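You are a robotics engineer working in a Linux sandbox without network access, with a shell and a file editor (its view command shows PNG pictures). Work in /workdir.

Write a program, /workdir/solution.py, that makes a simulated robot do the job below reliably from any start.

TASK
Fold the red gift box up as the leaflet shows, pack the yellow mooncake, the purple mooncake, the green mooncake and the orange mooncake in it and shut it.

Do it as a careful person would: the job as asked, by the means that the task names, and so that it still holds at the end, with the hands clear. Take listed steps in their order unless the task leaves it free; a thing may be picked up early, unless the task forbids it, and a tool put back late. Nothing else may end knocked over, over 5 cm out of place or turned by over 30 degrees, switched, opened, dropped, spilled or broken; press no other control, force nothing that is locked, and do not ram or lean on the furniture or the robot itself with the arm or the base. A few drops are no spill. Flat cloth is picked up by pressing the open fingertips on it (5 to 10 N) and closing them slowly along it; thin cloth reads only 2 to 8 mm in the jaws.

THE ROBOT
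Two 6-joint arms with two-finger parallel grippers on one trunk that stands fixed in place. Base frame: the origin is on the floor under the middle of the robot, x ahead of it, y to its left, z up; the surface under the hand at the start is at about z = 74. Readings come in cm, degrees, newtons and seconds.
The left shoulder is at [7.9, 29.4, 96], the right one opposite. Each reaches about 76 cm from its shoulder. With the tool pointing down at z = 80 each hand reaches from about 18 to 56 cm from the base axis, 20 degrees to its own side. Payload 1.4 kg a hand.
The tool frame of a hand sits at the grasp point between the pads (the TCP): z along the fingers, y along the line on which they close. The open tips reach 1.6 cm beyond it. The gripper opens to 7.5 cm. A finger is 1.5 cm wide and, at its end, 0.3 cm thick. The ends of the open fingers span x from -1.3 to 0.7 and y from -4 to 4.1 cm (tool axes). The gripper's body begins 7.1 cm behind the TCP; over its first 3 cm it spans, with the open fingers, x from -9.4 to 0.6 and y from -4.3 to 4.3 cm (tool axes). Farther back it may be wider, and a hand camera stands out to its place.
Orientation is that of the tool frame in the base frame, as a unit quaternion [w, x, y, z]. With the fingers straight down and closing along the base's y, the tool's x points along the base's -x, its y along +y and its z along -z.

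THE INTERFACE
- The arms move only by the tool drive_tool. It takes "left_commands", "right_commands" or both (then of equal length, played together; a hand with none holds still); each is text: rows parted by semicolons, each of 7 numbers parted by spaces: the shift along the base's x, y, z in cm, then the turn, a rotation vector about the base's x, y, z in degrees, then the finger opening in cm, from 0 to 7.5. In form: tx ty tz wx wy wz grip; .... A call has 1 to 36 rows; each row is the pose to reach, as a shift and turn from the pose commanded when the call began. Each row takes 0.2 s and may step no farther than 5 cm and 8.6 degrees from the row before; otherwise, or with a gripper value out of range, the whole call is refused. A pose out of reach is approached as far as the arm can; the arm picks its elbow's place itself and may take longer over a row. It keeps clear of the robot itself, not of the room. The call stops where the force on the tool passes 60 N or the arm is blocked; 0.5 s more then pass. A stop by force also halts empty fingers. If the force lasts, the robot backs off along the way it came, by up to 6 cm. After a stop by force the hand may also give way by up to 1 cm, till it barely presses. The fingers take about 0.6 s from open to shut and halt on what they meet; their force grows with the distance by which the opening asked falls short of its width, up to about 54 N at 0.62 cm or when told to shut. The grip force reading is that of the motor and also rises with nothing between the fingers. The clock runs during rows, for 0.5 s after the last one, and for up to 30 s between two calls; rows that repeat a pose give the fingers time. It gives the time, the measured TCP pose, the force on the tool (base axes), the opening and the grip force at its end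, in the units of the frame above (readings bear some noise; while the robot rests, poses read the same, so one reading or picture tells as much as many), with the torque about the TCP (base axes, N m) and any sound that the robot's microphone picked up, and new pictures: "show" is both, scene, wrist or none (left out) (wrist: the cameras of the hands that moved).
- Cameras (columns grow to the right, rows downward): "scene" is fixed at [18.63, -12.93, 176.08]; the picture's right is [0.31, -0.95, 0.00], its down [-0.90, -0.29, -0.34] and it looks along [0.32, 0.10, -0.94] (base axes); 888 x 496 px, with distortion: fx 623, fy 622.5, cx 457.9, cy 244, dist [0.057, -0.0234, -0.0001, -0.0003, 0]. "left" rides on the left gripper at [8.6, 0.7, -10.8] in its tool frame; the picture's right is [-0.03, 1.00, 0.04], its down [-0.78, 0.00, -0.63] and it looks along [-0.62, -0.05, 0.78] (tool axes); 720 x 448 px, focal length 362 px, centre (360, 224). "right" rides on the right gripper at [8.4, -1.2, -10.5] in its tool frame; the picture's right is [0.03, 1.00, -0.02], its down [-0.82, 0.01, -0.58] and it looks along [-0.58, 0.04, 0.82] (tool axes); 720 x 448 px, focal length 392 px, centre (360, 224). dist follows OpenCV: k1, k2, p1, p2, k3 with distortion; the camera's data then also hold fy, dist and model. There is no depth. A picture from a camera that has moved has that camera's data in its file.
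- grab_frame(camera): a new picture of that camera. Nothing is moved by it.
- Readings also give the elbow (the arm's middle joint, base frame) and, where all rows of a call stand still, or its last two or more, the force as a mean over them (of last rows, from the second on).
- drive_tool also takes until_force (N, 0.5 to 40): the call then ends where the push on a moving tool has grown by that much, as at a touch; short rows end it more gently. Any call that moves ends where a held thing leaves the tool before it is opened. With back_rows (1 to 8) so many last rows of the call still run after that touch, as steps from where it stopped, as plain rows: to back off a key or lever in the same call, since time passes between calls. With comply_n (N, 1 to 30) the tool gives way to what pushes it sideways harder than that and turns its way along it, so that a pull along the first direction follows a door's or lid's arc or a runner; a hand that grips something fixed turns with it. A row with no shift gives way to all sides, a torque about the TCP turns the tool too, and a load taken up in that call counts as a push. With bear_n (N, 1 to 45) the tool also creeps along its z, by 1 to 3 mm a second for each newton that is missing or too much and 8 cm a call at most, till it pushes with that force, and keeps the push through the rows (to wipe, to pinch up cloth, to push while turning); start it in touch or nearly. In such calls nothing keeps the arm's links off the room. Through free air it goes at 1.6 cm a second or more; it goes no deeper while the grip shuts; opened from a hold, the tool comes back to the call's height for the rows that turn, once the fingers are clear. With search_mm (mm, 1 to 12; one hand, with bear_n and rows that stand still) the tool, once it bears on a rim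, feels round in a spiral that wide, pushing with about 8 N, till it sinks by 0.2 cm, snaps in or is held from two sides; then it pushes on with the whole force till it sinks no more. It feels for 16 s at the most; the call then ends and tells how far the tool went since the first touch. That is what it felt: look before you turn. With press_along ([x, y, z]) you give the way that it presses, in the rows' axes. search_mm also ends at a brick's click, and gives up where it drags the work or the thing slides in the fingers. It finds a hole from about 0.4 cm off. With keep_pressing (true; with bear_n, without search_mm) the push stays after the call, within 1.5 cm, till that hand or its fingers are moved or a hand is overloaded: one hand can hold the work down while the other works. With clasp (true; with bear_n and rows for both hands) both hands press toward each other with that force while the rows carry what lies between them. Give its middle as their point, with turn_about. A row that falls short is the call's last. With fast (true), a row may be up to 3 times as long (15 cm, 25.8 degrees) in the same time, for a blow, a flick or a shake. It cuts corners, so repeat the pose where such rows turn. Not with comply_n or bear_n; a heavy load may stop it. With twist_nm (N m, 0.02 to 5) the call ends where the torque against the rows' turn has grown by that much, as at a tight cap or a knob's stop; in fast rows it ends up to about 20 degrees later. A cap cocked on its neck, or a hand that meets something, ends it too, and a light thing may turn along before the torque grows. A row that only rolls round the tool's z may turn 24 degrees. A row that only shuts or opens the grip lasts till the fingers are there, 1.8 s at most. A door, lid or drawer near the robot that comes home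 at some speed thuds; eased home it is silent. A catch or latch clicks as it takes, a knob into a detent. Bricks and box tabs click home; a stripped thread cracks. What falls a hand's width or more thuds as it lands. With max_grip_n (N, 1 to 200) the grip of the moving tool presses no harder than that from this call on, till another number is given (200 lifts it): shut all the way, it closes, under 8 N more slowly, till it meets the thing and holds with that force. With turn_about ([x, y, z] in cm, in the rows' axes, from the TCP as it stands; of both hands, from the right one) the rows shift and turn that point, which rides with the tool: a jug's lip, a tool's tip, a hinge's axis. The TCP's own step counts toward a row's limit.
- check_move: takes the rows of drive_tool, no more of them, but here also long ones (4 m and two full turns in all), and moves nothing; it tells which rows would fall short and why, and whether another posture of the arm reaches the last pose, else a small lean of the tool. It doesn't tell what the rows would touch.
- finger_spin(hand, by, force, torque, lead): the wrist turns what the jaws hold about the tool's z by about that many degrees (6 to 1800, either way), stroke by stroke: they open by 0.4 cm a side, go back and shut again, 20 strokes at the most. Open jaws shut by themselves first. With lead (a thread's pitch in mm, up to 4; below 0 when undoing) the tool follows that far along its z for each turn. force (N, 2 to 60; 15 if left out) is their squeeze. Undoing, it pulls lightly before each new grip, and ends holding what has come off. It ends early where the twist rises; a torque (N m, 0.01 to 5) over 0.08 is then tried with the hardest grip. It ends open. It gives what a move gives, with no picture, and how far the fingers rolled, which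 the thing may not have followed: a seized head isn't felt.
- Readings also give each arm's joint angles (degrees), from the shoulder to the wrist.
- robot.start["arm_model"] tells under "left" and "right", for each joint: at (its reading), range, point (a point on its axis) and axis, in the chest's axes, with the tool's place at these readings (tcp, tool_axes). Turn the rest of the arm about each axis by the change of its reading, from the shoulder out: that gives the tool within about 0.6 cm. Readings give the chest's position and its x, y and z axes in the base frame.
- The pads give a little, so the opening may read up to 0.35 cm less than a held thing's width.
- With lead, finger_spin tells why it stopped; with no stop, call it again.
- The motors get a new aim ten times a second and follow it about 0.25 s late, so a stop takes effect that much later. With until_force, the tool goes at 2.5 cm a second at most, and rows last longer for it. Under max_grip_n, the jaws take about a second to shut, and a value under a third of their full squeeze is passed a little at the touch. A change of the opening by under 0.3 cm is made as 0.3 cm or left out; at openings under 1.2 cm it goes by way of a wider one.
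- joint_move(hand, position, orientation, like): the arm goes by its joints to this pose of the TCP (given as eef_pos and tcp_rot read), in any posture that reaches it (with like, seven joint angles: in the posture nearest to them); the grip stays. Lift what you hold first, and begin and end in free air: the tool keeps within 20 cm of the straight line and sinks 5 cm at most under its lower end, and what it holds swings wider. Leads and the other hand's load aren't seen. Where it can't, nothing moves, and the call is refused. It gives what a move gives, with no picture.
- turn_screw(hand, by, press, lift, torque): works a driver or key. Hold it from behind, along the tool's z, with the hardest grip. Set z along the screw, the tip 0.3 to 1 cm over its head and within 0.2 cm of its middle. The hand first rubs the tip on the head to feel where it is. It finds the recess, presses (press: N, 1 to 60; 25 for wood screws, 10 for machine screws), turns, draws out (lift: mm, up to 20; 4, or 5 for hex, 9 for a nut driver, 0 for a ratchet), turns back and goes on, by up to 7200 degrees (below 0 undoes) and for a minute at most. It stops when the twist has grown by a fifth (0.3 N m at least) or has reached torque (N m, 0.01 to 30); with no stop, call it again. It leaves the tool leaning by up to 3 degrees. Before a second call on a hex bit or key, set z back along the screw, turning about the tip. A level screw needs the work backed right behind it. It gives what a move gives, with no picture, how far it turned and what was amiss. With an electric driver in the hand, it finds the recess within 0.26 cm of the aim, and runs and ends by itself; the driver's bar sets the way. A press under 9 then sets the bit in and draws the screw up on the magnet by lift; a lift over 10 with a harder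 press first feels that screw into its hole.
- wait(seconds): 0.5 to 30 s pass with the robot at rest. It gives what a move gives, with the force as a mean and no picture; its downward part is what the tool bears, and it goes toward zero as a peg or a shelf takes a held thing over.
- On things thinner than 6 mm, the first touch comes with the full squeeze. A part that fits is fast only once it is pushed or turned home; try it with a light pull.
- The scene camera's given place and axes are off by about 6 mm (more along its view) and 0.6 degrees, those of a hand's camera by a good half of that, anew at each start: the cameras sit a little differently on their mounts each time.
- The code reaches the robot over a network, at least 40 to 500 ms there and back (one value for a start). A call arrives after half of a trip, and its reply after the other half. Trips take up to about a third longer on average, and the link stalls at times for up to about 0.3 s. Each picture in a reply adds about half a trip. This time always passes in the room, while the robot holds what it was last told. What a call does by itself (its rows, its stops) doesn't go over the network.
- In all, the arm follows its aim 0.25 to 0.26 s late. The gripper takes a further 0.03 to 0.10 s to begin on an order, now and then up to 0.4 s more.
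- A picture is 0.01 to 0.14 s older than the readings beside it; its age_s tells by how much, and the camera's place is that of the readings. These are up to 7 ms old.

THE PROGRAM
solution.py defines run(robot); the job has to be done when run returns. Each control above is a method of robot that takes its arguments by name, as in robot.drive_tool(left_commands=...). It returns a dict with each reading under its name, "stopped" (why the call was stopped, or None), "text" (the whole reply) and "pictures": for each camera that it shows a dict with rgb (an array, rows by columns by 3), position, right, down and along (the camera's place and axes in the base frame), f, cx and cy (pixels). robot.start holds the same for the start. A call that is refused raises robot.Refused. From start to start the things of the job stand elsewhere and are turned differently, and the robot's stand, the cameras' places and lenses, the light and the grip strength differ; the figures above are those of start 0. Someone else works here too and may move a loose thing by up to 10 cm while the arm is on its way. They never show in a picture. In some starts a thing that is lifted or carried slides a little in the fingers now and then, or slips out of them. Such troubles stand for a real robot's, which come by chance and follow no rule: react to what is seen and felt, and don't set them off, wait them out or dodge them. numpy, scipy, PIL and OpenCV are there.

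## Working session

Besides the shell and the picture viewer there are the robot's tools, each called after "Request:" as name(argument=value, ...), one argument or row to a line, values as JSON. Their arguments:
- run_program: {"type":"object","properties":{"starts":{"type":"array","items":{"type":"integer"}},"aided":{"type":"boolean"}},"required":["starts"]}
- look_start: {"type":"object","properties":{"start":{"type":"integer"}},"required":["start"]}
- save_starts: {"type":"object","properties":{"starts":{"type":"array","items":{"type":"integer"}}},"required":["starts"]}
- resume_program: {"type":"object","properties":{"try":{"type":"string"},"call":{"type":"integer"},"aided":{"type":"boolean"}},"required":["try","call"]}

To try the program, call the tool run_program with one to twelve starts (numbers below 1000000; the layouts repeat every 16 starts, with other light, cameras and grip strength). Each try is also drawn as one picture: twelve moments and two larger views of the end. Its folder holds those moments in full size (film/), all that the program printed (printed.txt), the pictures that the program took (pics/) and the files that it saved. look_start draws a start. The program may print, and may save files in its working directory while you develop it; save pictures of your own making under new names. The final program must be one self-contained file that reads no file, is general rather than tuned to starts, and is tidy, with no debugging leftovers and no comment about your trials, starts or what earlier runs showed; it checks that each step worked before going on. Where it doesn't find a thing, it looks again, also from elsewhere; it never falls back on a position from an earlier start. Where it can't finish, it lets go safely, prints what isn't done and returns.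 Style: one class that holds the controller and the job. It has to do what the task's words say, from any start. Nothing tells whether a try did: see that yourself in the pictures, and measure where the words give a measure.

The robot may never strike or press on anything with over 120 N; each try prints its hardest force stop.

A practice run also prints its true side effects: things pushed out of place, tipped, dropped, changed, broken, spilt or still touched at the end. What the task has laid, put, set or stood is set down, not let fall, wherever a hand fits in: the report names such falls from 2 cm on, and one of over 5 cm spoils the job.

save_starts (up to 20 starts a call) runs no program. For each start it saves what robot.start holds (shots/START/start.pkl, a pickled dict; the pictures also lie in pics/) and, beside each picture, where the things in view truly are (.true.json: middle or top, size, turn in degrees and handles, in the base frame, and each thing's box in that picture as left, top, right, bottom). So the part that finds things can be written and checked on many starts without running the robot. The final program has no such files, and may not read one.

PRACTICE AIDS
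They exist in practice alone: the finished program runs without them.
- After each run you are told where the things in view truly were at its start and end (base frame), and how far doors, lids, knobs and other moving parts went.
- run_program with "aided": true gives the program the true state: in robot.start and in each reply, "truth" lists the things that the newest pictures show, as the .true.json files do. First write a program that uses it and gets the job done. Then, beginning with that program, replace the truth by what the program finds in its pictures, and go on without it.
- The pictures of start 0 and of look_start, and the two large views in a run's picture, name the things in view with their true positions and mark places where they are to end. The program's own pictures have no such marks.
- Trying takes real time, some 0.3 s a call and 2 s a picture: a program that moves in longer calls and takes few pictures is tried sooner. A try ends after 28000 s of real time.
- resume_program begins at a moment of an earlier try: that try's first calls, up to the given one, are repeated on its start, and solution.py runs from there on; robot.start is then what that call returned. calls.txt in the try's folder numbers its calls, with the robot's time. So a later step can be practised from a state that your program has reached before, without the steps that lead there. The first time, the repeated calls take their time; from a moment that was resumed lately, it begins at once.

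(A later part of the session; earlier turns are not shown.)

```bash
cd /workdir && wc -l src/*.py && cat st.sh go.sh lg.sh lq.sh fw.sh | cut -c1-220 && cat src/f_main.py
```

```text
   312 src/a_head.py
   409 src/b_see.py
   244 src/c_move.py
   608 src/d_job.py
   252 src/e_cake.py
   192 src/f_main.py
  2017 total
S1="s.survey();s.make_room()";S2="s.fold_end_walls()";S3="s.fold_ears()";S4="s.fold_side_walls()";S5="s.pack_cakes()";S6="s.fold_lid_flaps()";S7="s.close_box()"
# usage: go.sh "step;step" [try call]
cd /workdir; sh build.sh; python3 -c "import job" || exit 1
R=None; [ -n "$2" ] && R="('$2',$3)"
cat > solution.py <<EOT
import sys; sys.path.insert(0,'/workdir')
from dev import *
def run(robot): Dev(robot).go("""$1""".split(';'),$R)
EOT
# usage: lg.sh run from to
awk -v a=$2 -v b=$3 '{l=$0;sub(/^\./,"",l);split(l,w," ");if(w[1]~/^[0-9]+$/)n=w[1]+0;if(n>=a&&n<=b&&($0!~/^\./||ENVIRON["ALL"]))print}' runs/$1/log.txt | grep -v "head pan" | sed "s/  */ /g" | cut -c1-${W:-150}
sh lg.sh ${1:-$(ls runs | tail -1)} ${2:-0} ${3:-9999} | awk '!/lever|settle/||/=|box/' | cut -c1-${W:-150}
sh go.sh "s.release();s.lift_front_wall(max(SIDE,key=s.front_room));s.fold_front_wall(OTHER[s.first])" $1 $2

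    # ------------------------------------------------------------------------ the job

    def until(self, aim, done, action, tries=3):
        """Repeats an action until its aim is met; after a mishap the hands let go and the box is found anew."""
        mishap = False
        for tries_left in range(tries, -1, -1):
            try:
                if mishap:
                    self.clear_hands()
                    self.refind()
                    self.inspect(self.first, 'back wall')
                if done():
                    return
                if tries_left:
                    mishap = False
                    action()
            except Unfinished as trouble:
                print(f'In trying to {aim}, {trouble}.')
                mishap = True
        raise Unfinished(f'I could not {aim}')

    def clear_hands(self):
        """Sets down and lets go of everything; a hand that is hindered tries again after the other."""
        for hand in ('left', 'right') * 2:
            try:
                if hand in self.carried:
                    self.put(hand, *self.carried[hand][1:], 4)
                if hand not in self.idle:
                    self.let_go(hand)
                self.park(hand)
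            except (Unfinished, self.robot.Refused) as trouble:
                print(f'In drawing back, {trouble}.')

    def release(self):
        for hand in list(self.holding):
            self.let_go(hand)

    def bend(self, panel, least, action):
        self.until('fold the ' + panel, lambda: self.angle(panel) > least, action, 4)

    def bench(self, depth=19):
        """The place for the box at which both hands reach all round it, with so much room before the leaflet."""
        def cost(place):
            corners = self.on_table(place[:3] + spots @ turn(Z * place[3])[:, :2].T)[:, 0]
            return (np.sum(((place - (44, 0, place[2], 0)) / (2, 5, 1, 7)) ** 2) + np.linalg.norm(place[:2] - self.state[:2]) / 5
                    + max(0, self.table_front - 2 - corners.min()) ** 2 / 4 + max(0, corners.max()) ** 2 * 2)

        def cramp(place):
            gaps = [self.clearance(hand, self.solve(hand, way, place), 0, obstacles)[-1] for hand in SIDE for way in behind]
            return cost(place) + (depth < 30) * max(0, .5 - min(gaps)) ** 2

        spots = np.array([(x, k * y) for x, y in ((-8, 10), (depth, 10)) for k in (1, -1)]
                         + [(-2, 24 * k) for hand, k in SIDE.items() if self.angle(hand + ' inner wall') < 10])
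        behind = Way(np.array([11, 17.2, 2]), tool(0, 0, 55)), Way(np.array([11, 13, 2]), tool(0, 0, 55))
        obstacles = self.obstacles('left')
        places = [np.array([x, y, self.state[2], heading]) for x in range(32, 49) for y in range(-12, 13, 2)
                  for heading in range(-15, 16, 3)]
        return min(sorted(places, key=cost)[:400], key=cramp)

    def bring_to(self, place, slide, hand, slack=1):
        def near(slack):
            return (np.abs(self.state[:4] - place) / slack < (2, 3, 9, 7)).all()

        limits = iter(slack * np.array([1, 1.3, 2, 2.5]))
        self.until('slide the box into reach', lambda: near(next(limits)), lambda: slide(hand, place))

    def recentre(self, slack=1.6):
        self.bring_to(self.bench(), self.slide_tray, self.first, slack)

    def make_room(self):
        for name in CAKE_HUES:
            self.locate(name)
        boxes = self.state[:4].copy(), self.bench()
        for name in sorted(self.cakes, key=lambda name: self.intrusion(self.cakes[name], boxes)):
            self.until(f'move the {name} mooncake aside', lambda: name in self.cleared, lambda: self.set_aside(name, boxes), 4)

    def fold_end_walls(self):
        self.expect()
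        self.inspect(self.nearer_hand(self.state), 'back wall')
        if max(map(self.wing_room, SIDE)) < 4:
            place = self.bench(32)
            hand = max(SIDE, key=lambda hand: self.side_room(hand, place))
            self.bring_to(place, self.drag_blank, hand, 2)
        hand = self.first = max(SIDE, key=self.wing_room)
        self.bend('back wall', 25, lambda: self.lift_back_wall(hand))
        self.bring_to(self.bench(26), self.slide_blank, hand)
        self.bend('back wall', 50, lambda: self.push_back_wall(hand))
        self.bring_to(self.bench(), self.slide_blank, hand)
        self.release()
        self.bend('front wall', 30, lambda: self.lift_front_wall(max(SIDE, key=self.front_room)))
        self.bend('front wall', 72, lambda: self.fold_front_wall(OTHER[hand]))

    def front_room(self, hand):
        return (self.room(hand, Way(np.array([-11, 4.3, 3]), tool(-90, 32, -35), 7), self.things(), 9)
                + self.side_room(OTHER[hand], None))

    def side_room(self, hand, place):
        return sum(self.room(hand, self.on_side_flap(37, 3.6, 4), self.things(), 9, at) for at in (None, place))

    def wing_room(self, hand):
        ways = [Way(np.array([20, 11, 0]), tool(0, 33, inward), 7) for inward in (5, -48)]
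        ways += [self.on_wing(78 * t, 42, 1.8, 0, 95 * t) for t in (0, .5, 1)]
        return sum(self.room(hand, way, self.things(), 9) for way in ways)

    def fold_ears(self):
        for hand in SIDE:
            self.bend_side_flap(hand)
        self.recentre(1)
        for hand in (OTHER[self.first], self.first):
            for wall in END:
                self.bend(f'{hand} {wall} ear', 75, lambda: self.fold_ear(hand, wall))

    def fold_side_walls(self):
        for hand in (self.first, OTHER[self.first]):
            self.until(f'lock the {hand} wall', lambda: hand + ' inner wall' in self.locked, lambda: self.fold_side(hand))
        self.let_go(self.first)
        self.slide_box(hand, self.bench())
        self.release()
        self.expect({'lid': 0}, spread=5)
        self.inspect(self.first, 'lid')

    def fold_side(self, hand):
        helper, wall = OTHER[hand], hand + ' outer wall'
        self.expect()
        self.inspect(hand, wall)
        self.recentre(2.5)
        self.bend(wall, 35, lambda: self.raise_side(hand))
        if hand == self.first:
            self.release()
        self.steady(hand, self.hold_wall if self.locked else self.hold_ear, wall)
        self.roll_side(hand)
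        if hand == self.first:
            self.let_go(helper)
            self.expect({'back wall': 83}, 1, 3)
            self.inspect(helper, 'front wall')
            self.hold_front(helper, 0)
        self.latch(hand)
        if hand == self.first:
            self.let_go(helper)
            self.move(hand, Way(push=-18 * Z))

    def latch(self, hand):
        if not self.seat_tabs(hand):
            self.let_go(hand, 7.5)
            self.move(hand, Way(self.tip(hand)[0] + 5 * Z))
            self.expect({f'{hand} {name}': angle for name, angle in zip(SIDE_WALL, (52, 36, 70))})
            raise Unfinished(f'the tabs of the {hand} wall did not click')
        angles = dict(zip([f'{hand} {name}' for name in (*SIDE_WALL, 'front ear', 'back ear')] + ['front wall'],
                          (89.6, 87, 93, 89.6, 89.6, 88)))
        self.locked |= set(angles)
        self.expect(angles, 1, 1)

    def pack_cakes(self):
        for end, side in ((1, 1), (1, -1), (-1, 1), (-1, -1)):
            name = max((name for name in CAKE_HUES if name not in self.packed),
                       key=lambda name: side * np.sign(self.cakes[name][1]) * 50 + end * self.cakes[name][0])
            self.until(f'pack the {name} mooncake', lambda: name in self.packed, lambda: self.pack(name, end, side), 5)

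    def fold_lid_flaps(self):
        self.recentre()
        self.bend('tuck flap', 48, lambda: self.twist('left', 'tuck flap', 116))
        for hand in SIDE:
            self.bend(hand + ' lid wing', 86, lambda: self.fold_wing(hand))
        self.release()

    def close_box(self):
        def attempt():
            if self.angle('lid') > 20:
                self.open_lid('left')
                self.release()
            self.fold_lid_flaps()
            self.shut_lid('left')

        self.until('tuck the lid in', lambda: min(map(self.angle, ('lid', 'tuck flap'))) > 72, attempt, 4)

    def run(self):
        steps = {'find the blank': self.survey, 'find the mooncakes and make room': self.make_room,
                 'stand the front and back walls up': self.fold_end_walls, 'turn the ears in': self.fold_ears,
                 'roll the side walls over': self.fold_side_walls, 'pack the mooncakes': self.pack_cakes,
                 'fold the wings and the tuck': self.fold_lid_flaps, 'shut the lid': self.close_box}
        try:
            for aim, step in list(steps.items()):
                step()
                del steps[aim]
        except (Unfinished, self.robot.Refused) as trouble:
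            print(f'Stopped, as {trouble}. Not done: {"; ".join(steps)}.')
        self.clear_hands()


def run(robot):
    GiftBoxJob(robot).run()
```

```bash
cd /workdir && cat src/d_job.py
```

```text
    # ------------------------------------------------------------------------ handling

    def park(self, hand):
        self.travel(hand, Way((33, 34, 97), tool(0, 15), 7.5), WORLD)
        self.idle.add(hand)

    @staticmethod
    def gazing(axes, target, distance=30):
        """The waypoint from which the hand's camera has the target in clear view beside the open fingers."""
        return Way(target - axes @ (distance * np.array([-.42, 0, .9]) + EYE), axes, 7.5)

    def survey(self):
        """Finds the blank and learns, by looking at it from several sides, where the hands truly are."""
        views = [self.view(camera, picture) for camera, picture in self.robot.start['pictures'].items()]
        self.find_blank(views, range(-180, 180, 3))
        self.observe(views=views)
        self.find_leaflet(views)
        self.park('right')
        seen = []
        for hand in SIDE:
            views = []
            for yaw, ahead, inward, distance in ((-10, 20, 25, 30), (-65, 25, 0, 30), (-30, 25, -15, 34), (15, 10, 25, 34)):
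                self.travel(hand, self.roomiest(hand, [
                    self.gazing(tool(yaw - SIDE[hand] * self.state[3] - round_by, ahead, inward), (x, 3, 0), distance)
                    for x in (5, 10) for round_by in (0, 25, -25, 50)]))
                views.append(self.view(hand))
                self.observe(views=views[-1:])
            self.find_fingertips(views)
            self.travel(hand, Way((38, 30, 99), tool(-25, 30), 7.5), WORLD)
            seen.append(self.view(hand))
            self.park(hand)
        seen.append(self.view('scene'))
        if self.observe(views=seen[-1:]) < .5:
            raise Unfinished('the blank is not to be seen')
        self.find_leaflet(seen)
        self.table_front = self.on_table(self.obstacles('left')[0].data)[:, 0].min() + 2

    def hold_down(self, hand, at, axes, grip, force):
        """Pins the card to the table."""
        spot = np.array([*at, CARD])
        self.travel(hand, Way(spot + 4 * Z, axes, grip))
        self.move(hand, Way(spot + Z), Way(spot), Way(), Way(push=-force * Z), speed=1)
        self.holding.add(hand)

    def hold_floor(self, hand, wall=90):
        """Pins the box by its floor, clear of the lid up to this angle of the back wall."""
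        ways = [Way(np.array([x, 3, CARD]), tool(yaw, ahead, inward), 0, -24 * Z) for x in (-1, -3) for ahead in (25, 35)
                for yaw, inward in ((-45, 0), (-15, 0), (-50, -15), (-75, -15), (-75, -28), (-100, -28), (-100, 0))]
        way = self.roomiest(hand, ways, 4.5, angles={'back wall': wall})
        self.hold_down(hand, way.at[:2], way.axes, way.grip, 24)

    def slide_box(self, hand, goal):
        """Slides the box, which the hand has pinched, over the table to a place."""
        start, push = self.state[:4].copy(), self.frame(hand)[1].T @ self.push[hand]
        self.move(hand, Way(push=0 * Z))
        held = Way(*self.tip(hand))
        span = goal[:3] + turn(Z * goal[3]) @ held.at - start[:3] - turn(Z * start[3]) @ held.at
        places = np.linspace(start, goal, 3 + int(np.linalg.norm(span) / .8 + abs(goal[3] - start[3]) / 3))
        self.play(hand, [(self.solve(hand, held._replace(at=held.at + .1 * Z), place), self.grip[hand], 0 * Z) for place in places])
        self.state[:4] = goal + np.r_[(self.frame(hand, goal)[1] @ (self.tip(hand, place=goal)[0] - held.at))[:2], 0, 0]
        self.move(hand, held._replace(push=push))
        self.expect(slide=2)

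    def astride_flap(self, hand, flap, angle, grip=0, away=0):
        """The waypoint with the jaws astride a wing or the tuck of the raised lid."""
        x, y = (RIDGE + 2.2, 6.2) if flap == 'tuck flap' else (FLOOR_X + WALL + 4.5, LID_Y + 2.8)
        spin, shift = self.posed(hand, flap, {flap: angle})
        axes = spin @ turn(Y * 90) @ tool(-90, np.interp(self.angle('back wall'), (55, 80), (88, 72)))
        return Way(spin @ (x, y + away, CARD / 2) + shift, axes, grip)

    def take_flap(self, hand, flap):
        self.travel(hand, self.astride_flap(hand, flap, self.angle(flap), 4, 6))
        self.move(hand, self.astride_flap(hand, flap, self.angle(flap), 4), speed=1)
        self.settle(hand)
        self.pinch(hand)

    def leave_flap(self, hand):
        at, axes = self.tip(hand, self.aim[hand])
        self.move(hand, Way(grip=3), Way(), Way(at - 6 * axes[:, 2]))

    def slide_blank(self, hand, goal):
        wing = hand + ' lid wing'
        self.park(OTHER[hand])
        self.take_flap(hand, wing)
        self.slide_box(hand, goal)
        self.leave_flap(hand)
        self.inspect(hand, 'back wall')

    def slide_tray(self, hand, goal):
        self.park(OTHER[hand])
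        if self.locked:
            self.hold_wall(hand)
        else:
            self.hold_front(hand, 0)
        self.slide_box(hand, goal)
        self.inspect(hand, 'front wall')

    def let_go(self, hand, opening=2.6):
        """Eases the push, opens the jaws and draws the hand up and back."""
        at, axes = self.tip(hand)
        self.holding.discard(hand)
        self.move(hand, Way(push=0 * Z), Way(grip=max(self.width(hand), opening)), Way(), Way(at - 3 * axes[:, 2] + 5 * Z))
        self.idle.add(hand)

    def lever(self, hand, panel, spot, length, axes):
        """Bends a flat flap up: one finger pins the card at a spot of the crease, the other's pad lifts the edge."""
        span, edge = min(7.5, length + 1.6), np.array([spot[0], spot[1] + length, 0])

        def tilted(angle, about, reach, **more):
            return Way(about + turn(X * angle) @ Y * reach, turn(X * angle) @ axes, **more)

        def levered(angle):
            return tilted(angle, edge - span * Y + CARD * Z, span / 2, push=-26 * Z)

        self.park(OTHER[hand])
        beside = tilted(-4.5, edge + .9 * Y, -span / 2, grip=span)
        self.travel(hand, beside._replace(at=beside.at + 4 * Z))
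        self.move(hand, Way(beside.at + Z), speed=1)
        self.settle(hand)
        self.contact[hand] = outer = Y @ axes * SIDE[hand] * span / 2
        self.move(hand, Way(beside.at - .15 * Z), Way(), Way(push=-3 * Z), Way(beside.at + (0, -1.6, -.15), push=(0, -2.5, -3)), speed=.4)
        edge[1] = self.tip(hand)[0][1] + span / 2
        self.move(hand, tilted(-4, edge, -span / 2, push=(0, -2, -8)), Way(push=(0, -1.5, -26)))
        steps = list(np.linspace(-2.2, -.2, 5))     # the jaws close bit by bit as the load passes to the inner finger
        for angle in np.arange(-3.5, 6, .5):
            self.contact[hand] = outer * np.interp(angle, (-4, -.5), (1, -1))
            self.move(hand, tilted(angle, edge, -span / 2), Way())
            while steps and max(turn_of(self.tip(hand)[1] @ axes.T)[0], angle - 5) > steps[0]:
                self.play(hand, [(self.aim[hand], self.grip[hand] - .31, self.push[hand])] * 2, max_grip_n=10)
                span, steps = self.width(hand), steps[1:]
            if not steps:
                break
        self.move(hand, *map(levered, np.r_[angle:angle + 4:.5, angle + 5:48:9j]))
        self.dwell(3)
        self.move(hand, *map(levered, np.linspace(48, 24, 5)))
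        self.move(hand, Way(grip=span, push=-2 * Z), Way(grip=7.5, push=0 * Z))
        self.move(hand, Way(self.tip(hand)[0] + (0, 2, 5)), speed=1)
        self.expect({panel: 18}, slide=2)
        self.inspect(hand, panel)

    def inspect(self, hand, *panels, otherwise=None):
        """Looks at these panels, from further sides too while their creases stay in doubt."""
        spin, shift = self.posed(hand, panels[0], {})
        target = spin[:, :2] @ (PANELS[panels[0]].outline.mean(0) * (1, SIDE[hand])) + shift
        distance, aheads = 32, (15, 0, 30, 45, 60)
        if target[2] > 6:
            target, distance, aheads = np.array([3, 1, min(target[2], 11)]), 37, (40, 25, 55)
        for yaw, inward in ((-60, 0), (-20, 20), (-95, 0)):
            self.travel(hand, self.roomiest(hand, [self.gazing(tool(yaw, ahead, inward), target, distance) for ahead in aheads]))
            self.idle.add(hand)
            if self.observe(hand, 'scene', otherwise=otherwise) < SURE:
                self.refind()
            elif all(self.doubt[CREASE[name], CREASE[name]] < 16 for name in panels):
                break

    def refind(self):
        """Searches for a box that is not as expected, and sets it down again if it has rocked back."""
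        hands = [hand for hand in SIDE if hand in self.idle]
        for hand in hands:
            self.travel(hand, self.gazing(tool(-55, 25), (42, 0, TABLE), 42), WORLD)
            self.idle.add(hand)
        views, state, doubt, results = [self.view(camera) for camera in (*hands, 'scene')], self.state, self.doubt, []
        for rock in (0, self.angle('back wall')):
            self.state, self.doubt = np.r_[state[:ROCK], rock], doubt.copy()
            self.find_blank(views, state[3] + np.arange(-45, 46, 3))
            self.expect({name: self.angle(name) for name in CREASE if abs(self.angle(name)) > 8 and name not in self.locked})
            results.append((self.observe(views=views), self.state, self.doubt))
        share, self.state, self.doubt = max(results, key=lambda result: result[0])
        if share < SURE:
            self.state, self.doubt = state, doubt
            raise Unfinished('the box is not to be made out')
        if self.state[ROCK] > 10:
            arc = [Way(FLOOR_X * X + turn(Y * rock) @ (-7, 3, CARD), tool(-70, 25, 15), 0)
                   for rock in np.linspace(self.state[ROCK] + 20, 0, 9)]
            self.travel('left', arc[0])
            self.move('left', *arc, speed=.6)
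            self.state[ROCK] = 0
            self.let_go('left')
            self.expect(slide=2)

    def squeeze(self, hand, force):
        self.play(hand, [(self.aim[hand], 0, self.push[hand])] * 5, max_grip_n=force)

    def pinch(self, hand, force=50, thickness=CARD):
        self.squeeze(hand, force)
        if not thickness / 3 < self.width(hand) < thickness + .6:
            raise Unfinished(f'the {hand} hand has missed the card')

    def dwell(self, seconds=5):
        """Gives a bent crease the time to set."""
        self.take(self.robot.wait(seconds=seconds))

    def posed(self, hand, panel, angles):
        """The turn and the shift of a panel at these crease angles, in the terms of the hand's waypoints."""
        mirror = np.array([1, SIDE[hand], 1])
        spin, shift = (part[NAMES.index(panel)] for part in panel_frames(np.r_[WORLD, self.bent(angles)[4:]]))
        return mirror[:, None] * spin * mirror, shift * mirror

    def hooked(self, hand, panel, edge, angles, hook, depth, gap=0):
        """The waypoint at which the pad of the hindmost finger bears a panel's edge, and later its tip the face.

        `hook` gives the axes, the opening, and the push toward the panel's crease and on its face."""
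        spin, shift = self.posed(hand, panel, angles)
        out = np.cross(Z, PANELS[panel].axis) * (1, SIDE[hand], 1)
        spoke, face = spin @ out, spin[:, 2]
        on_pad = spoke @ out > -hook.axes[:, 2] @ out
        forward = -np.sign(hook.axes[:, 1] @ out) * hook.axes[:, 1]
        pad = np.cross(forward, np.cross(out, Z)) if on_pad else spoke
        at = spin @ (*edge, 0) + shift - depth * pad - (gap + .1) * face + forward * hook.grip / 2
        return hook._replace(at=at, push=np.array([-spoke, face]).T @ hook.push * (gap <= 0))

    def against(self, hand, panel, spot, angle, axes, gap=0):
        """The waypoint at which the shut fingers hold a panel at an angle, near a spot of its outside."""
        index, (_, pivot, hinge, outline) = NAMES.index(panel), PANELS[panel]
        mirror = np.array([1, SIDE[hand], 1])
        spin, shift = (part[index] for part in panel_frames(np.r_[WORLD, self.bent({panel: angle})[4:]]))
        spin, spot = mirror[:, None] * spin, np.array([*spot, 0]) * mirror
        edges = FINGER_EDGES @ axes.T @ spin
        level = edges[FINGER_EDGES[:, 2] == 0]
        weights = np.exp(5 * level[:, 2])
        tip = spot - weights @ level / weights.sum()
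        edges += tip
        over = (BOUNDS[index, :, :2] @ edges[:, :2].T < BOUNDS[index, :, 2:]).all(0)
        tip[2] -= edges[over, 2].max(initial=0) + gap
        strain = max(0, angle - max(self.angle(panel), set_after(angle))) * (gap <= 0)
        force = SPRING * np.ptp(outline @ hinge[:2]) * strain / np.cross(hinge, spot - pivot)[2]
        return Way(spin @ tip + shift * mirror, axes, 0, force * spin[:, 2])

    @staticmethod
    def spread(way, grip):
        """The waypoint with the jaws open and the inner finger where the shut ones were."""
        return way._replace(at=way.at + way.axes[:, 1] * grip / 2, grip=grip)

    @staticmethod
    def on_wing(lid, wing, out, grip, wall=None):
        """The waypoint with the jaws astride a wing, for these slopes of the lid, the wing and the back wall."""
        wall = lid if wall is None else wall
        rise, face = turn(-Y * lid)[:, ::2].T
        spoke, across = cos(wing) * Y + sin(wing) * face, sin(wing) * Y - cos(wing) * face
        along = -cos(12) * spoke + sin(12) * rise
        at = ((FLOOR_X, LID_Y, CARD / 2) + turn(-Y * wall) @ X * WALL + 6.5 * rise + out * spoke
              - across * (grip - CARD) / 2)
        return Way(at, np.array([np.cross(across, along), across, along]).T, grip, face * wall / 30)

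    def on_side_flap(self, slope, out, grip):
        way = self.on_wing(0, slope, out, grip)
        return Way(way.at + (-19, FLOOR_Y + WALL + WALL_TOP - LID_Y, 0), way.axes @ turn(-Y * 18), grip)

    def bend_side_flap(self, hand):
        flap = hand + ' inner wall'
        self.bend(flap, 10, lambda: self.lever(hand, flap, (.3, FLOOR_Y + WALL + WALL_TOP), FLAP - WALL - WALL_TOP, tool(0, 25)))

    def hold_side_flap(self, hand):
        self.bend_side_flap(hand)
        under = self.on_side_flap(37, 0, 4.5)
        self.travel(hand, under._replace(at=under.at + 8 * Y + 3 * Z))
        self.move(hand, Way(under.at + 7.5 * Y + .4 * Z), speed=.7)
        self.settle(hand)
        self.move(hand, Way(under.at + 3.8 * Y + .4 * Z), Way(self.on_side_flap(37, 0, 1.5).at + 3.6 * Y + .6 * Z, grip=1.5),
                  self.on_side_flap(37, 3.6, CARD), speed=.5)
        self.pinch(hand)

    def drag_blank(self, hand, goal):
        """Draws the flat blank to a place by the end of a side flap."""
        self.hold_side_flap(hand)
        self.slide_box(hand, self.state[:4] - 2.5 * np.r_[turn(Z * self.leaflet[3]) @ X, 0])
        self.slide_box(hand, goal)
        self.leave_flap(hand)
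        self.inspect(hand, 'back wall')

    def lift_back_wall(self, hand):
        """Lifts the lid, and the back wall with it, by one of its wings."""
        helper, wing = OTHER[hand], hand + ' lid wing'
        if self.angle(wing) < 15:
            self.lever(hand, wing, (20, LID_Y), WING, tool(0, 33))
        under = self.on_wing(0, 37, 0, 4.5)
        self.travel(hand, under._replace(at=under.at + 7.5 * Y + 3 * Z))
        self.hold_floor(helper)
< truncated lines 279-318 >
....hold_side_flap(helper)
        self.expect()
        self.inspect(hand, 'front wall')
        before = self.spread(Way(np.array([-14, 4.3, 1]), tool(-90, 32, -30)), 7.5)
        self.travel(hand, before._replace(at=before.at + 3 * Z))
        self.move(hand, before, speed=1)
        self.settle(hand)
        at, axes = self.tip(helper, self.aim[helper])
        self.move(helper, Way(FLOOR_X * X + spin @ (at - FLOOR_X * X), spin @ axes))
        self.move(hand, self.spread(Way(np.array([-9.5, 4.3, 1]), tool(-90, 32, -44)), 5), speed=1)
        self.move(helper, Way(grip=3.5))
        self.pinch(hand)
        self.move(hand, self.astride_front(hand, 55), speed=.7)
        self.leave_flap(helper)
        self.park(helper)
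        self.swing_front_wall(hand, 55, 110, (2, 4.3, 32))

    def fold_front_wall(self, hand):
        """Folds the standing front wall far over by its corner, where the hand passes beside the lid."""
        hold, start = (3.6, 7.3, 50), max(self.angle('front wall'), 55)
        way = self.astride_front(hand, start, 4.5, hold)
        self.travel(hand, way._replace(at=way.at - 6 * way.axes[:, 2]))
        self.move(hand, way, speed=1)
        self.settle(hand)
        self.pinch(hand)
        self.slide_box(hand, np.r_[42, self.state[1:3], 3 * SIDE[hand]])
        self.swing_front_wall(hand, start, 143, hold)

    def swing_front_wall(self, hand, start, most, hold):
        def swing(*ends):
            self.move(hand, *(self.astride_front(hand, angle, 0, hold)._replace(push=-max(0, angle - rest) / 18 * Z)
                              for angle in np.linspace(*ends, 9)), speed=.7)

        rest = set_after(most)
        swing(start, most)
        self.dwell(8)
        swing(most, rest)
        self.expect({'front wall': rest})
        self.leave_flap(hand)
        self.inspect(hand, 'front wall')

    def steady(self, hand, hold, panel):
        """Has the other hand take hold of the box, unless it has one, and looks how the panel lies then."""
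        if OTHER[hand] not in self.holding:
            self.expect()
            self.inspect(hand, panel)
            hold(OTHER[hand])
            self.expect()
            self.inspect(hand, panel)

    def fold_ear(self, hand, wall, angle=150):
        """Turns an ear of a standing wall in, and so far beyond that it stays along the floor's edge."""
        ear, end = f'{hand} {wall} ear', END[wall]

        def behind(angle, gap=0):
            axes = tool(np.clip((angle - 35) / 2, 0, 50), 0, 55) if end > 0 else tool(-85, 48, np.interp(angle, (50, 140), (-22, 15)))
            return self.against(hand, ear, (9.5 * end, EAR_Y + 4.2), angle, axes, gap)

        self.steady(hand, self.hold_front, ear)
        start = min(self.angle(ear), 0) - 10 * (end < 0)
        first = behind(start, 1.2)
        self.travel(hand, first._replace(at=first.at + (0, 4, 3)))
        self.move(hand, Way(first.at + ((0, 3.6, 0) if end > 0 else (-1, 5, 0))), first)
        self.follow(hand, map(behind, np.arange(angle, start + 10, -14)[::-1]))
        self.dwell()
        self.move(hand, *(behind(a, .3) for a in np.linspace(angle - 10, 60, 6)))
        self.move(hand, Way(self.tip(hand)[0] + (0, 2, 4)))
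        self.expect({ear: set_after(angle)})
        self.inspect(hand, ear)

    def astride_ear(self, hand, wall, fold=90, grip=0):
        ear = hand + ' back ear'
        spin, shift = self.posed(hand, ear, {'back wall': wall, ear: fold})
        return Way(spin @ (9.5, EAR_Y + 3.5, CARD / 2) + shift, tool(0, wall - 46), grip)

    def hold_ear(self, hand):
        """Pinches the back wall's folded ear, the handle by which the wall is righted and the box held."""
        way = self.astride_ear(hand, self.angle('back wall'), self.angle(hand + ' back ear'), 3)
        self.travel(hand, way._replace(at=way.at - 5.5 * way.axes[:, 2]))
        self.move(hand, way, speed=1)
        self.settle(hand)
        self.pinch(hand)
        self.holding.add(hand)
        self.lower_ear(hand, 72)

    def lower_ear(self, hand, wall):
        """Turns the back wall to an angle by the ear that the hand holds."""
        at, hinge, start = self.tip(hand)[0], PANELS['back wall'].pivot, self.angle('back wall')
        for angle in np.linspace(start, wall, 3)[1:]:
            spin = turn(Y * (start - angle))
            self.move(hand, Way(hinge + spin @ (at - hinge), tool(0, angle - 46), 0, (30 - angle) / 7 * Z), speed=.5)
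        self.expect({'back wall': wall, hand + ' back ear': 90}, 1, 5)

    def hold_front(self, hand, force=18):
        """Pins the box at the foot of the front wall, which the jaws hold a little short of upright."""
        def astride(angle, height, grip):
            return self.astride_front(hand, angle, grip, (height, 4.3, 32))

        start = self.angle('front wall')
        self.travel(hand, astride(start, 8.5, 3.5))
        self.move(hand, astride(start, 5, 3.5), astride(84, 2, 3), speed=1)
        self.settle(hand)
        self.move(hand, astride(84, 1.2, 1.5), speed=.5)
        self.pinch(hand, 30)
        self.move(hand, astride(84, .3, 0), Way(push=-force * Z))
        self.holding.add(hand)
        self.expect({'front wall': 84}, 1, 3)

    def raise_side(self, hand):
        """Stands a side wall up by the edge of its inner half."""
        chain = [f'{hand} {name}' for name in SIDE_WALL]
        self.steady(hand, self.hold_wall if self.locked else self.hold_front, chain[2])
        start = [self.angle(name) for name in chain]

        def lifted(angle, gap=0):
            angles = dict(zip(chain, np.maximum(start, (angle, angle / 6, 20 * (angle > 5)))))
            hook = Way(None, tool(0, 22, np.interp(angle, (30, 90), (50, 32))), 4.5, (0, angle / 80))
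            return self.hooked(hand, chain[2], (-1, FLOOR_Y + FLAP), angles, hook, 2.6, gap)

        first = lifted(0)
        first.at[2] = max(first.at[2], 2.2)
        self.travel(hand, Way(first.at + (0, 3.5, 3), first.axes, first.grip))
        self.move(hand, Way(first.at + 3.5 * Y), speed=.7)
        self.settle(hand)
        self.move(hand, first, Way(), Way(), *map(lifted, range(10, 91, 10)), speed=.7)
        self.dwell()
        self.move(hand, *(lifted(angle, .6) for angle in range(80, 39, -10)))
        at = self.tip(hand)[0]
        self.move(hand, Way(at + (0, 2.5, 1)), Way(at + (0, 3, 5)))
        self.expect({chain[0]: 50, chain[2]: 20})
        self.inspect(hand, chain[0], chain[2])

    def roll_side(self, hand):
        """Rolls a side wall's inner half over the ears with one finger while the other holds the outer half."""
        chain = [f'{hand} {name}' for name in SIDE_WALL]
        start = [self.angle(name) for name in chain]

        def rolled(outer, bend, lean, gap=0):
            bend = max(bend, start[1] + start[2] - 10)
            top = max(bend / 3, bend - 90)
            spin, shift = self.posed(hand, chain[2], dict(zip(chain, (outer, top, bend - top))))
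            at = spin @ (np.interp(bend, (30, 110), (.5, 1.2)), FLOOR_Y + FLAP - 1.5, -.2 - gap) + shift
            across = (.2 + gap + (FLOOR_Y - at[1]) * sin(outer) + at[2] * cos(outer)) / sin(outer + lean)
            return self.spread(Way(at, tool(0, 47, lean), push=-3 * Z * (bend > 100)), across if bend > outer + 7 else 6)

        first = rolled(start[0], start[1] + start[2], 40, 1.5)
        self.travel(hand, first._replace(at=first.at + (0, 2, 2)))
        self.move(hand, first)
        self.settle(hand)
        self.move(hand, rolled(55, 15, 40), rolled(60, 20, 40), rolled(70, 25, 40), rolled(82, 28, 40), rolled(86, 50, 40), speed=.7)
        for bend, lean in ((70, 36), (90, 30), (110, 24), (135, 18), (155, 10), (170, 0)):
            self.move(hand, rolled(88, bend, lean), speed=.5, max_grip_n=10)
            if bend == 110 and hand == self.first:
                self.lower_ear(OTHER[hand], 91)
        self.squeeze(hand, 10)
        self.squeeze(hand, 40)
        self.holding.add(hand)
        self.expect(dict(zip(chain, (90, 58, 122))), 1, 2)

    def seat_tabs(self, hand):
        """Presses the rolled wall down with the palm while the inner finger alone holds its tabs over the slots."""
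        def bearing_down(force, outward=0, gap=0):
            axes = tool(0, 47) @ turn(-X * .7 * outward)
            return Way((-3.4, 9.4, WALL + 2 * CARD + gap) - axes @ HEEL, axes, 2.2, outward * Y - force * Z)

        self.clicks, self.contact[hand] = 0, HEEL
        self.move(OTHER[hand], Way(push=-20 * Z))
        for outward in (8, 10, 7, 11, 9):
            self.move(hand, bearing_down(0, outward, .7), Way(), Way(), Way(), speed=.4)
            for force in (6, 14, 22, 29, 35):
                if not self.clicks:
                    self.move(hand, bearing_down(force, outward), speed=.4)
                    self.dwell(1.5)
            seated = self.clicks > 0
            if seated:
                self.move(hand, bearing_down(34, 5))
                self.dwell(4)
            self.move(hand, bearing_down(15), bearing_down(0), bearing_down(0, 0, .6))
            self.squeeze(hand, 40)
            if seated:
                break
        self.move(OTHER[hand], Way(push=0 * Z))
        return self.clicks > 0

    def hold_wall(self, hand):
        """Pins the finished tray by its side wall, in front of the wing."""
        way = Way(np.array([-1.5, EAR_Y, 3.9]), tool(0, 46), 3)
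        self.travel(hand, way._replace(at=way.at + (-2, 0, 4.5)))
        self.move(hand, way, speed=1)
        self.settle(hand)
        self.pinch(hand, 50, 3 * CARD)
        self.move(hand, Way(push=-16 * Z))
        self.holding.add(hand)

    def twist(self, hand, flap, most):
        """Pinches a flap of the raised lid and turns it to an angle."""
        rest = set_after(most)
        self.steady(hand, self.hold_wall, 'lid')
        self.take_flap(hand, flap)
        self.move(hand, *(self.astride_flap(hand, flap, angle) for angle in np.linspace(self.angle(flap), most, 9)), speed=.7)
        self.dwell()
        self.move(hand, *(self.astride_flap(hand, flap, angle) for angle in np.linspace(most, rest, 4)))
        self.leave_flap(hand)
        self.expect({flap: rest})
        self.inspect(hand, flap, 'lid')

    def fold_wing(self, hand):
        """Turns a wing round onto the lid and presses it flat there, so that it springs back only to upright."""
        wing = hand + ' lid wing'
        self.bend(wing, 45, lambda: self.twist(hand, wing, 104))
        self.steady(hand, self.hold_wall, 'lid')
        spin, shift = self.posed(hand, 'lid', {})
        crease = spin @ (FLOOR_X + WALL + 4.8, LID_Y, 0) + shift

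        def sweeping(before, beside, grip, push=(0, 0)):
            return self.spread(Way(crease + (-before, beside, 0), tool(-90, 71), push=-np.array([*push, 0])), grip)

        self.travel(hand, sweeping(3.3, 6.5, 5.2))
        self.move(hand, sweeping(3.3, 3, 5.2))
        self.follow(hand, [sweeping(3.7, 1, 5.2, (.8, 2.5)), sweeping(3.7, 0, 5.2, (.2, 3)),
                           sweeping(3.5, -1.3, 4.6, (0, 3)), sweeping(2.7, -2.4, 3, (0, 3))])
        self.move(hand, sweeping(1.2, -3.1, 1.3, (0, 1.5)), speed=.6, max_grip_n=50)
        self.dwell(10)
        self.move(hand, sweeping(3, -2.5, 4), sweeping(3.7, 0, 5), sweeping(3.7, 6, 5))
        self.expect({wing: 100})
        self.inspect(hand, wing)

    def hold_rim(self, hand):
        """Pins the tray by the top of its side wall, from outside the sweep of the lid."""
        way = Way(np.array([-3.3, 9.2, WALL + .8]), tool(-90, 60), 4)
        self.travel(hand, way._replace(at=way.at + (0, 2, 3)))
        self.move(hand, Way(way.at + .7 * Z), speed=.7)
        self.settle(hand)
        self.move(hand, Way(way.at - .2 * Z), Way(), Way(push=-20 * Z), speed=.4)
        self.holding.add(hand)
        if self.tip(hand)[0][2] < WALL - 2:
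            raise Unfinished(f'the {hand} hand has slipped off the wall')

    def astride_ridge(self, hand, lid, tuck, gap=0):
        """The waypoint with one fingertip on the tuck and, once the lid is low enough, the other on the lid."""
        angles, points, faces = {'lid': lid, 'tuck flap': tuck, 'back wall': 90}, [], []
        for panel, x in (('tuck flap', 3.2), ('lid', -2.3)):
            spin, shift = self.posed(hand, panel, angles)
            points.append(spin @ (RIDGE + x, -1, -.2) + shift)
            faces.append(spin[:, 2])
        span = points[1] - points[0]
        axes = tool(-90, np.interp(lid, (0, 45), (42, 20)), -max(-8, bearing(span[0], span[2])))
        way = Way(points[0] - gap * axes[:, 2], axes, push=(faces[0] * (tuck - 45) / 14 + faces[1] * lid / 30) * (gap <= 0))
        return self.spread(way, np.linalg.norm(span))

    def open_lid(self, hand):
        """Stands the lid up again, with a finger's pad under the tuck that has stayed outside."""
        def under(lid, gap=0, away=0):
            spin, shift = self.posed(hand, 'tuck flap', {'lid': lid})
            axes = turn(-Y * min(lid + self.angle('tuck flap'), 85)) @ tool(-90, 72)
            push = spin[:, 2] * min(0, lid - 50) / 25 * (gap <= 0)
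            return self.spread(Way(spin @ (RIDGE + 3.3, 5.5 + away, CARD + gap) + shift, axes, push=push), 5.5)

        self.steady(hand, self.hold_rim, 'lid')
        start = self.angle('lid')
        self.travel(hand, under(start, 2.7, 6))
        self.settle(hand)
        self.move(hand, under(start, 2.7), under(start), speed=.7)
        self.steer(hand, map(under, np.linspace(start, -14, 10)))
        self.dwell(10)
        self.move(hand, under(0, 1), under(10, 1.5), under(10, 1.5, 6))
        self.expect({'lid': 10, 'tuck flap': 50})
        self.inspect(hand, 'tuck flap', 'lid')

    def shut_lid(self, hand):
        """Lowers the lid, bends the tuck in behind the front wall and presses the lid home."""
        def pressing(lid, force, lean=0):
            spin, shift = self.posed(hand, 'lid', {'lid': lid, 'back wall': 90})
            axes, grip = tool(-90, 20, -lean), 4.6 - lean / 55
            return Way(spin @ (RIDGE - 2.3, -1, -.2) + shift - axes[:, 1] * grip / 2, axes, grip, force * spin[:, 2])

        self.steady(hand, self.hold_rim, 'lid')
        lid, tuck = self.angle('lid'), self.angle('tuck flap')
        path = np.r_[np.linspace((lid, tuck), (52, 68), 8), np.linspace((52, 75), (55, 114), 7), np.linspace((57, 114), (72, 106), 6)]
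        self.travel(hand, self.astride_ridge(hand, lid, tuck, 2))
        self.move(hand, self.astride_ridge(hand, lid, tuck, .2), speed=.6)
        self.steer(hand, [self.astride_ridge(hand, *angles) for angles in path])
        self.move(hand, pressing(74, 3, 40), speed=.7)
        self.release()
        self.move(hand, *(pressing(lid, 4, lean) for lid, lean in ((80, 27), (83, 17), (86, 8), (88, 0), (90, 0))), speed=.4)
        self.move(hand, pressing(91, 15))
        self.dwell(10)
        self.let_go(hand)
        self.expect({'lid': 90, 'tuck flap': 90}, spread=8)
        self.inspect(hand, 'lid', otherwise={'lid': 55, 'tuck flap': 55})
```

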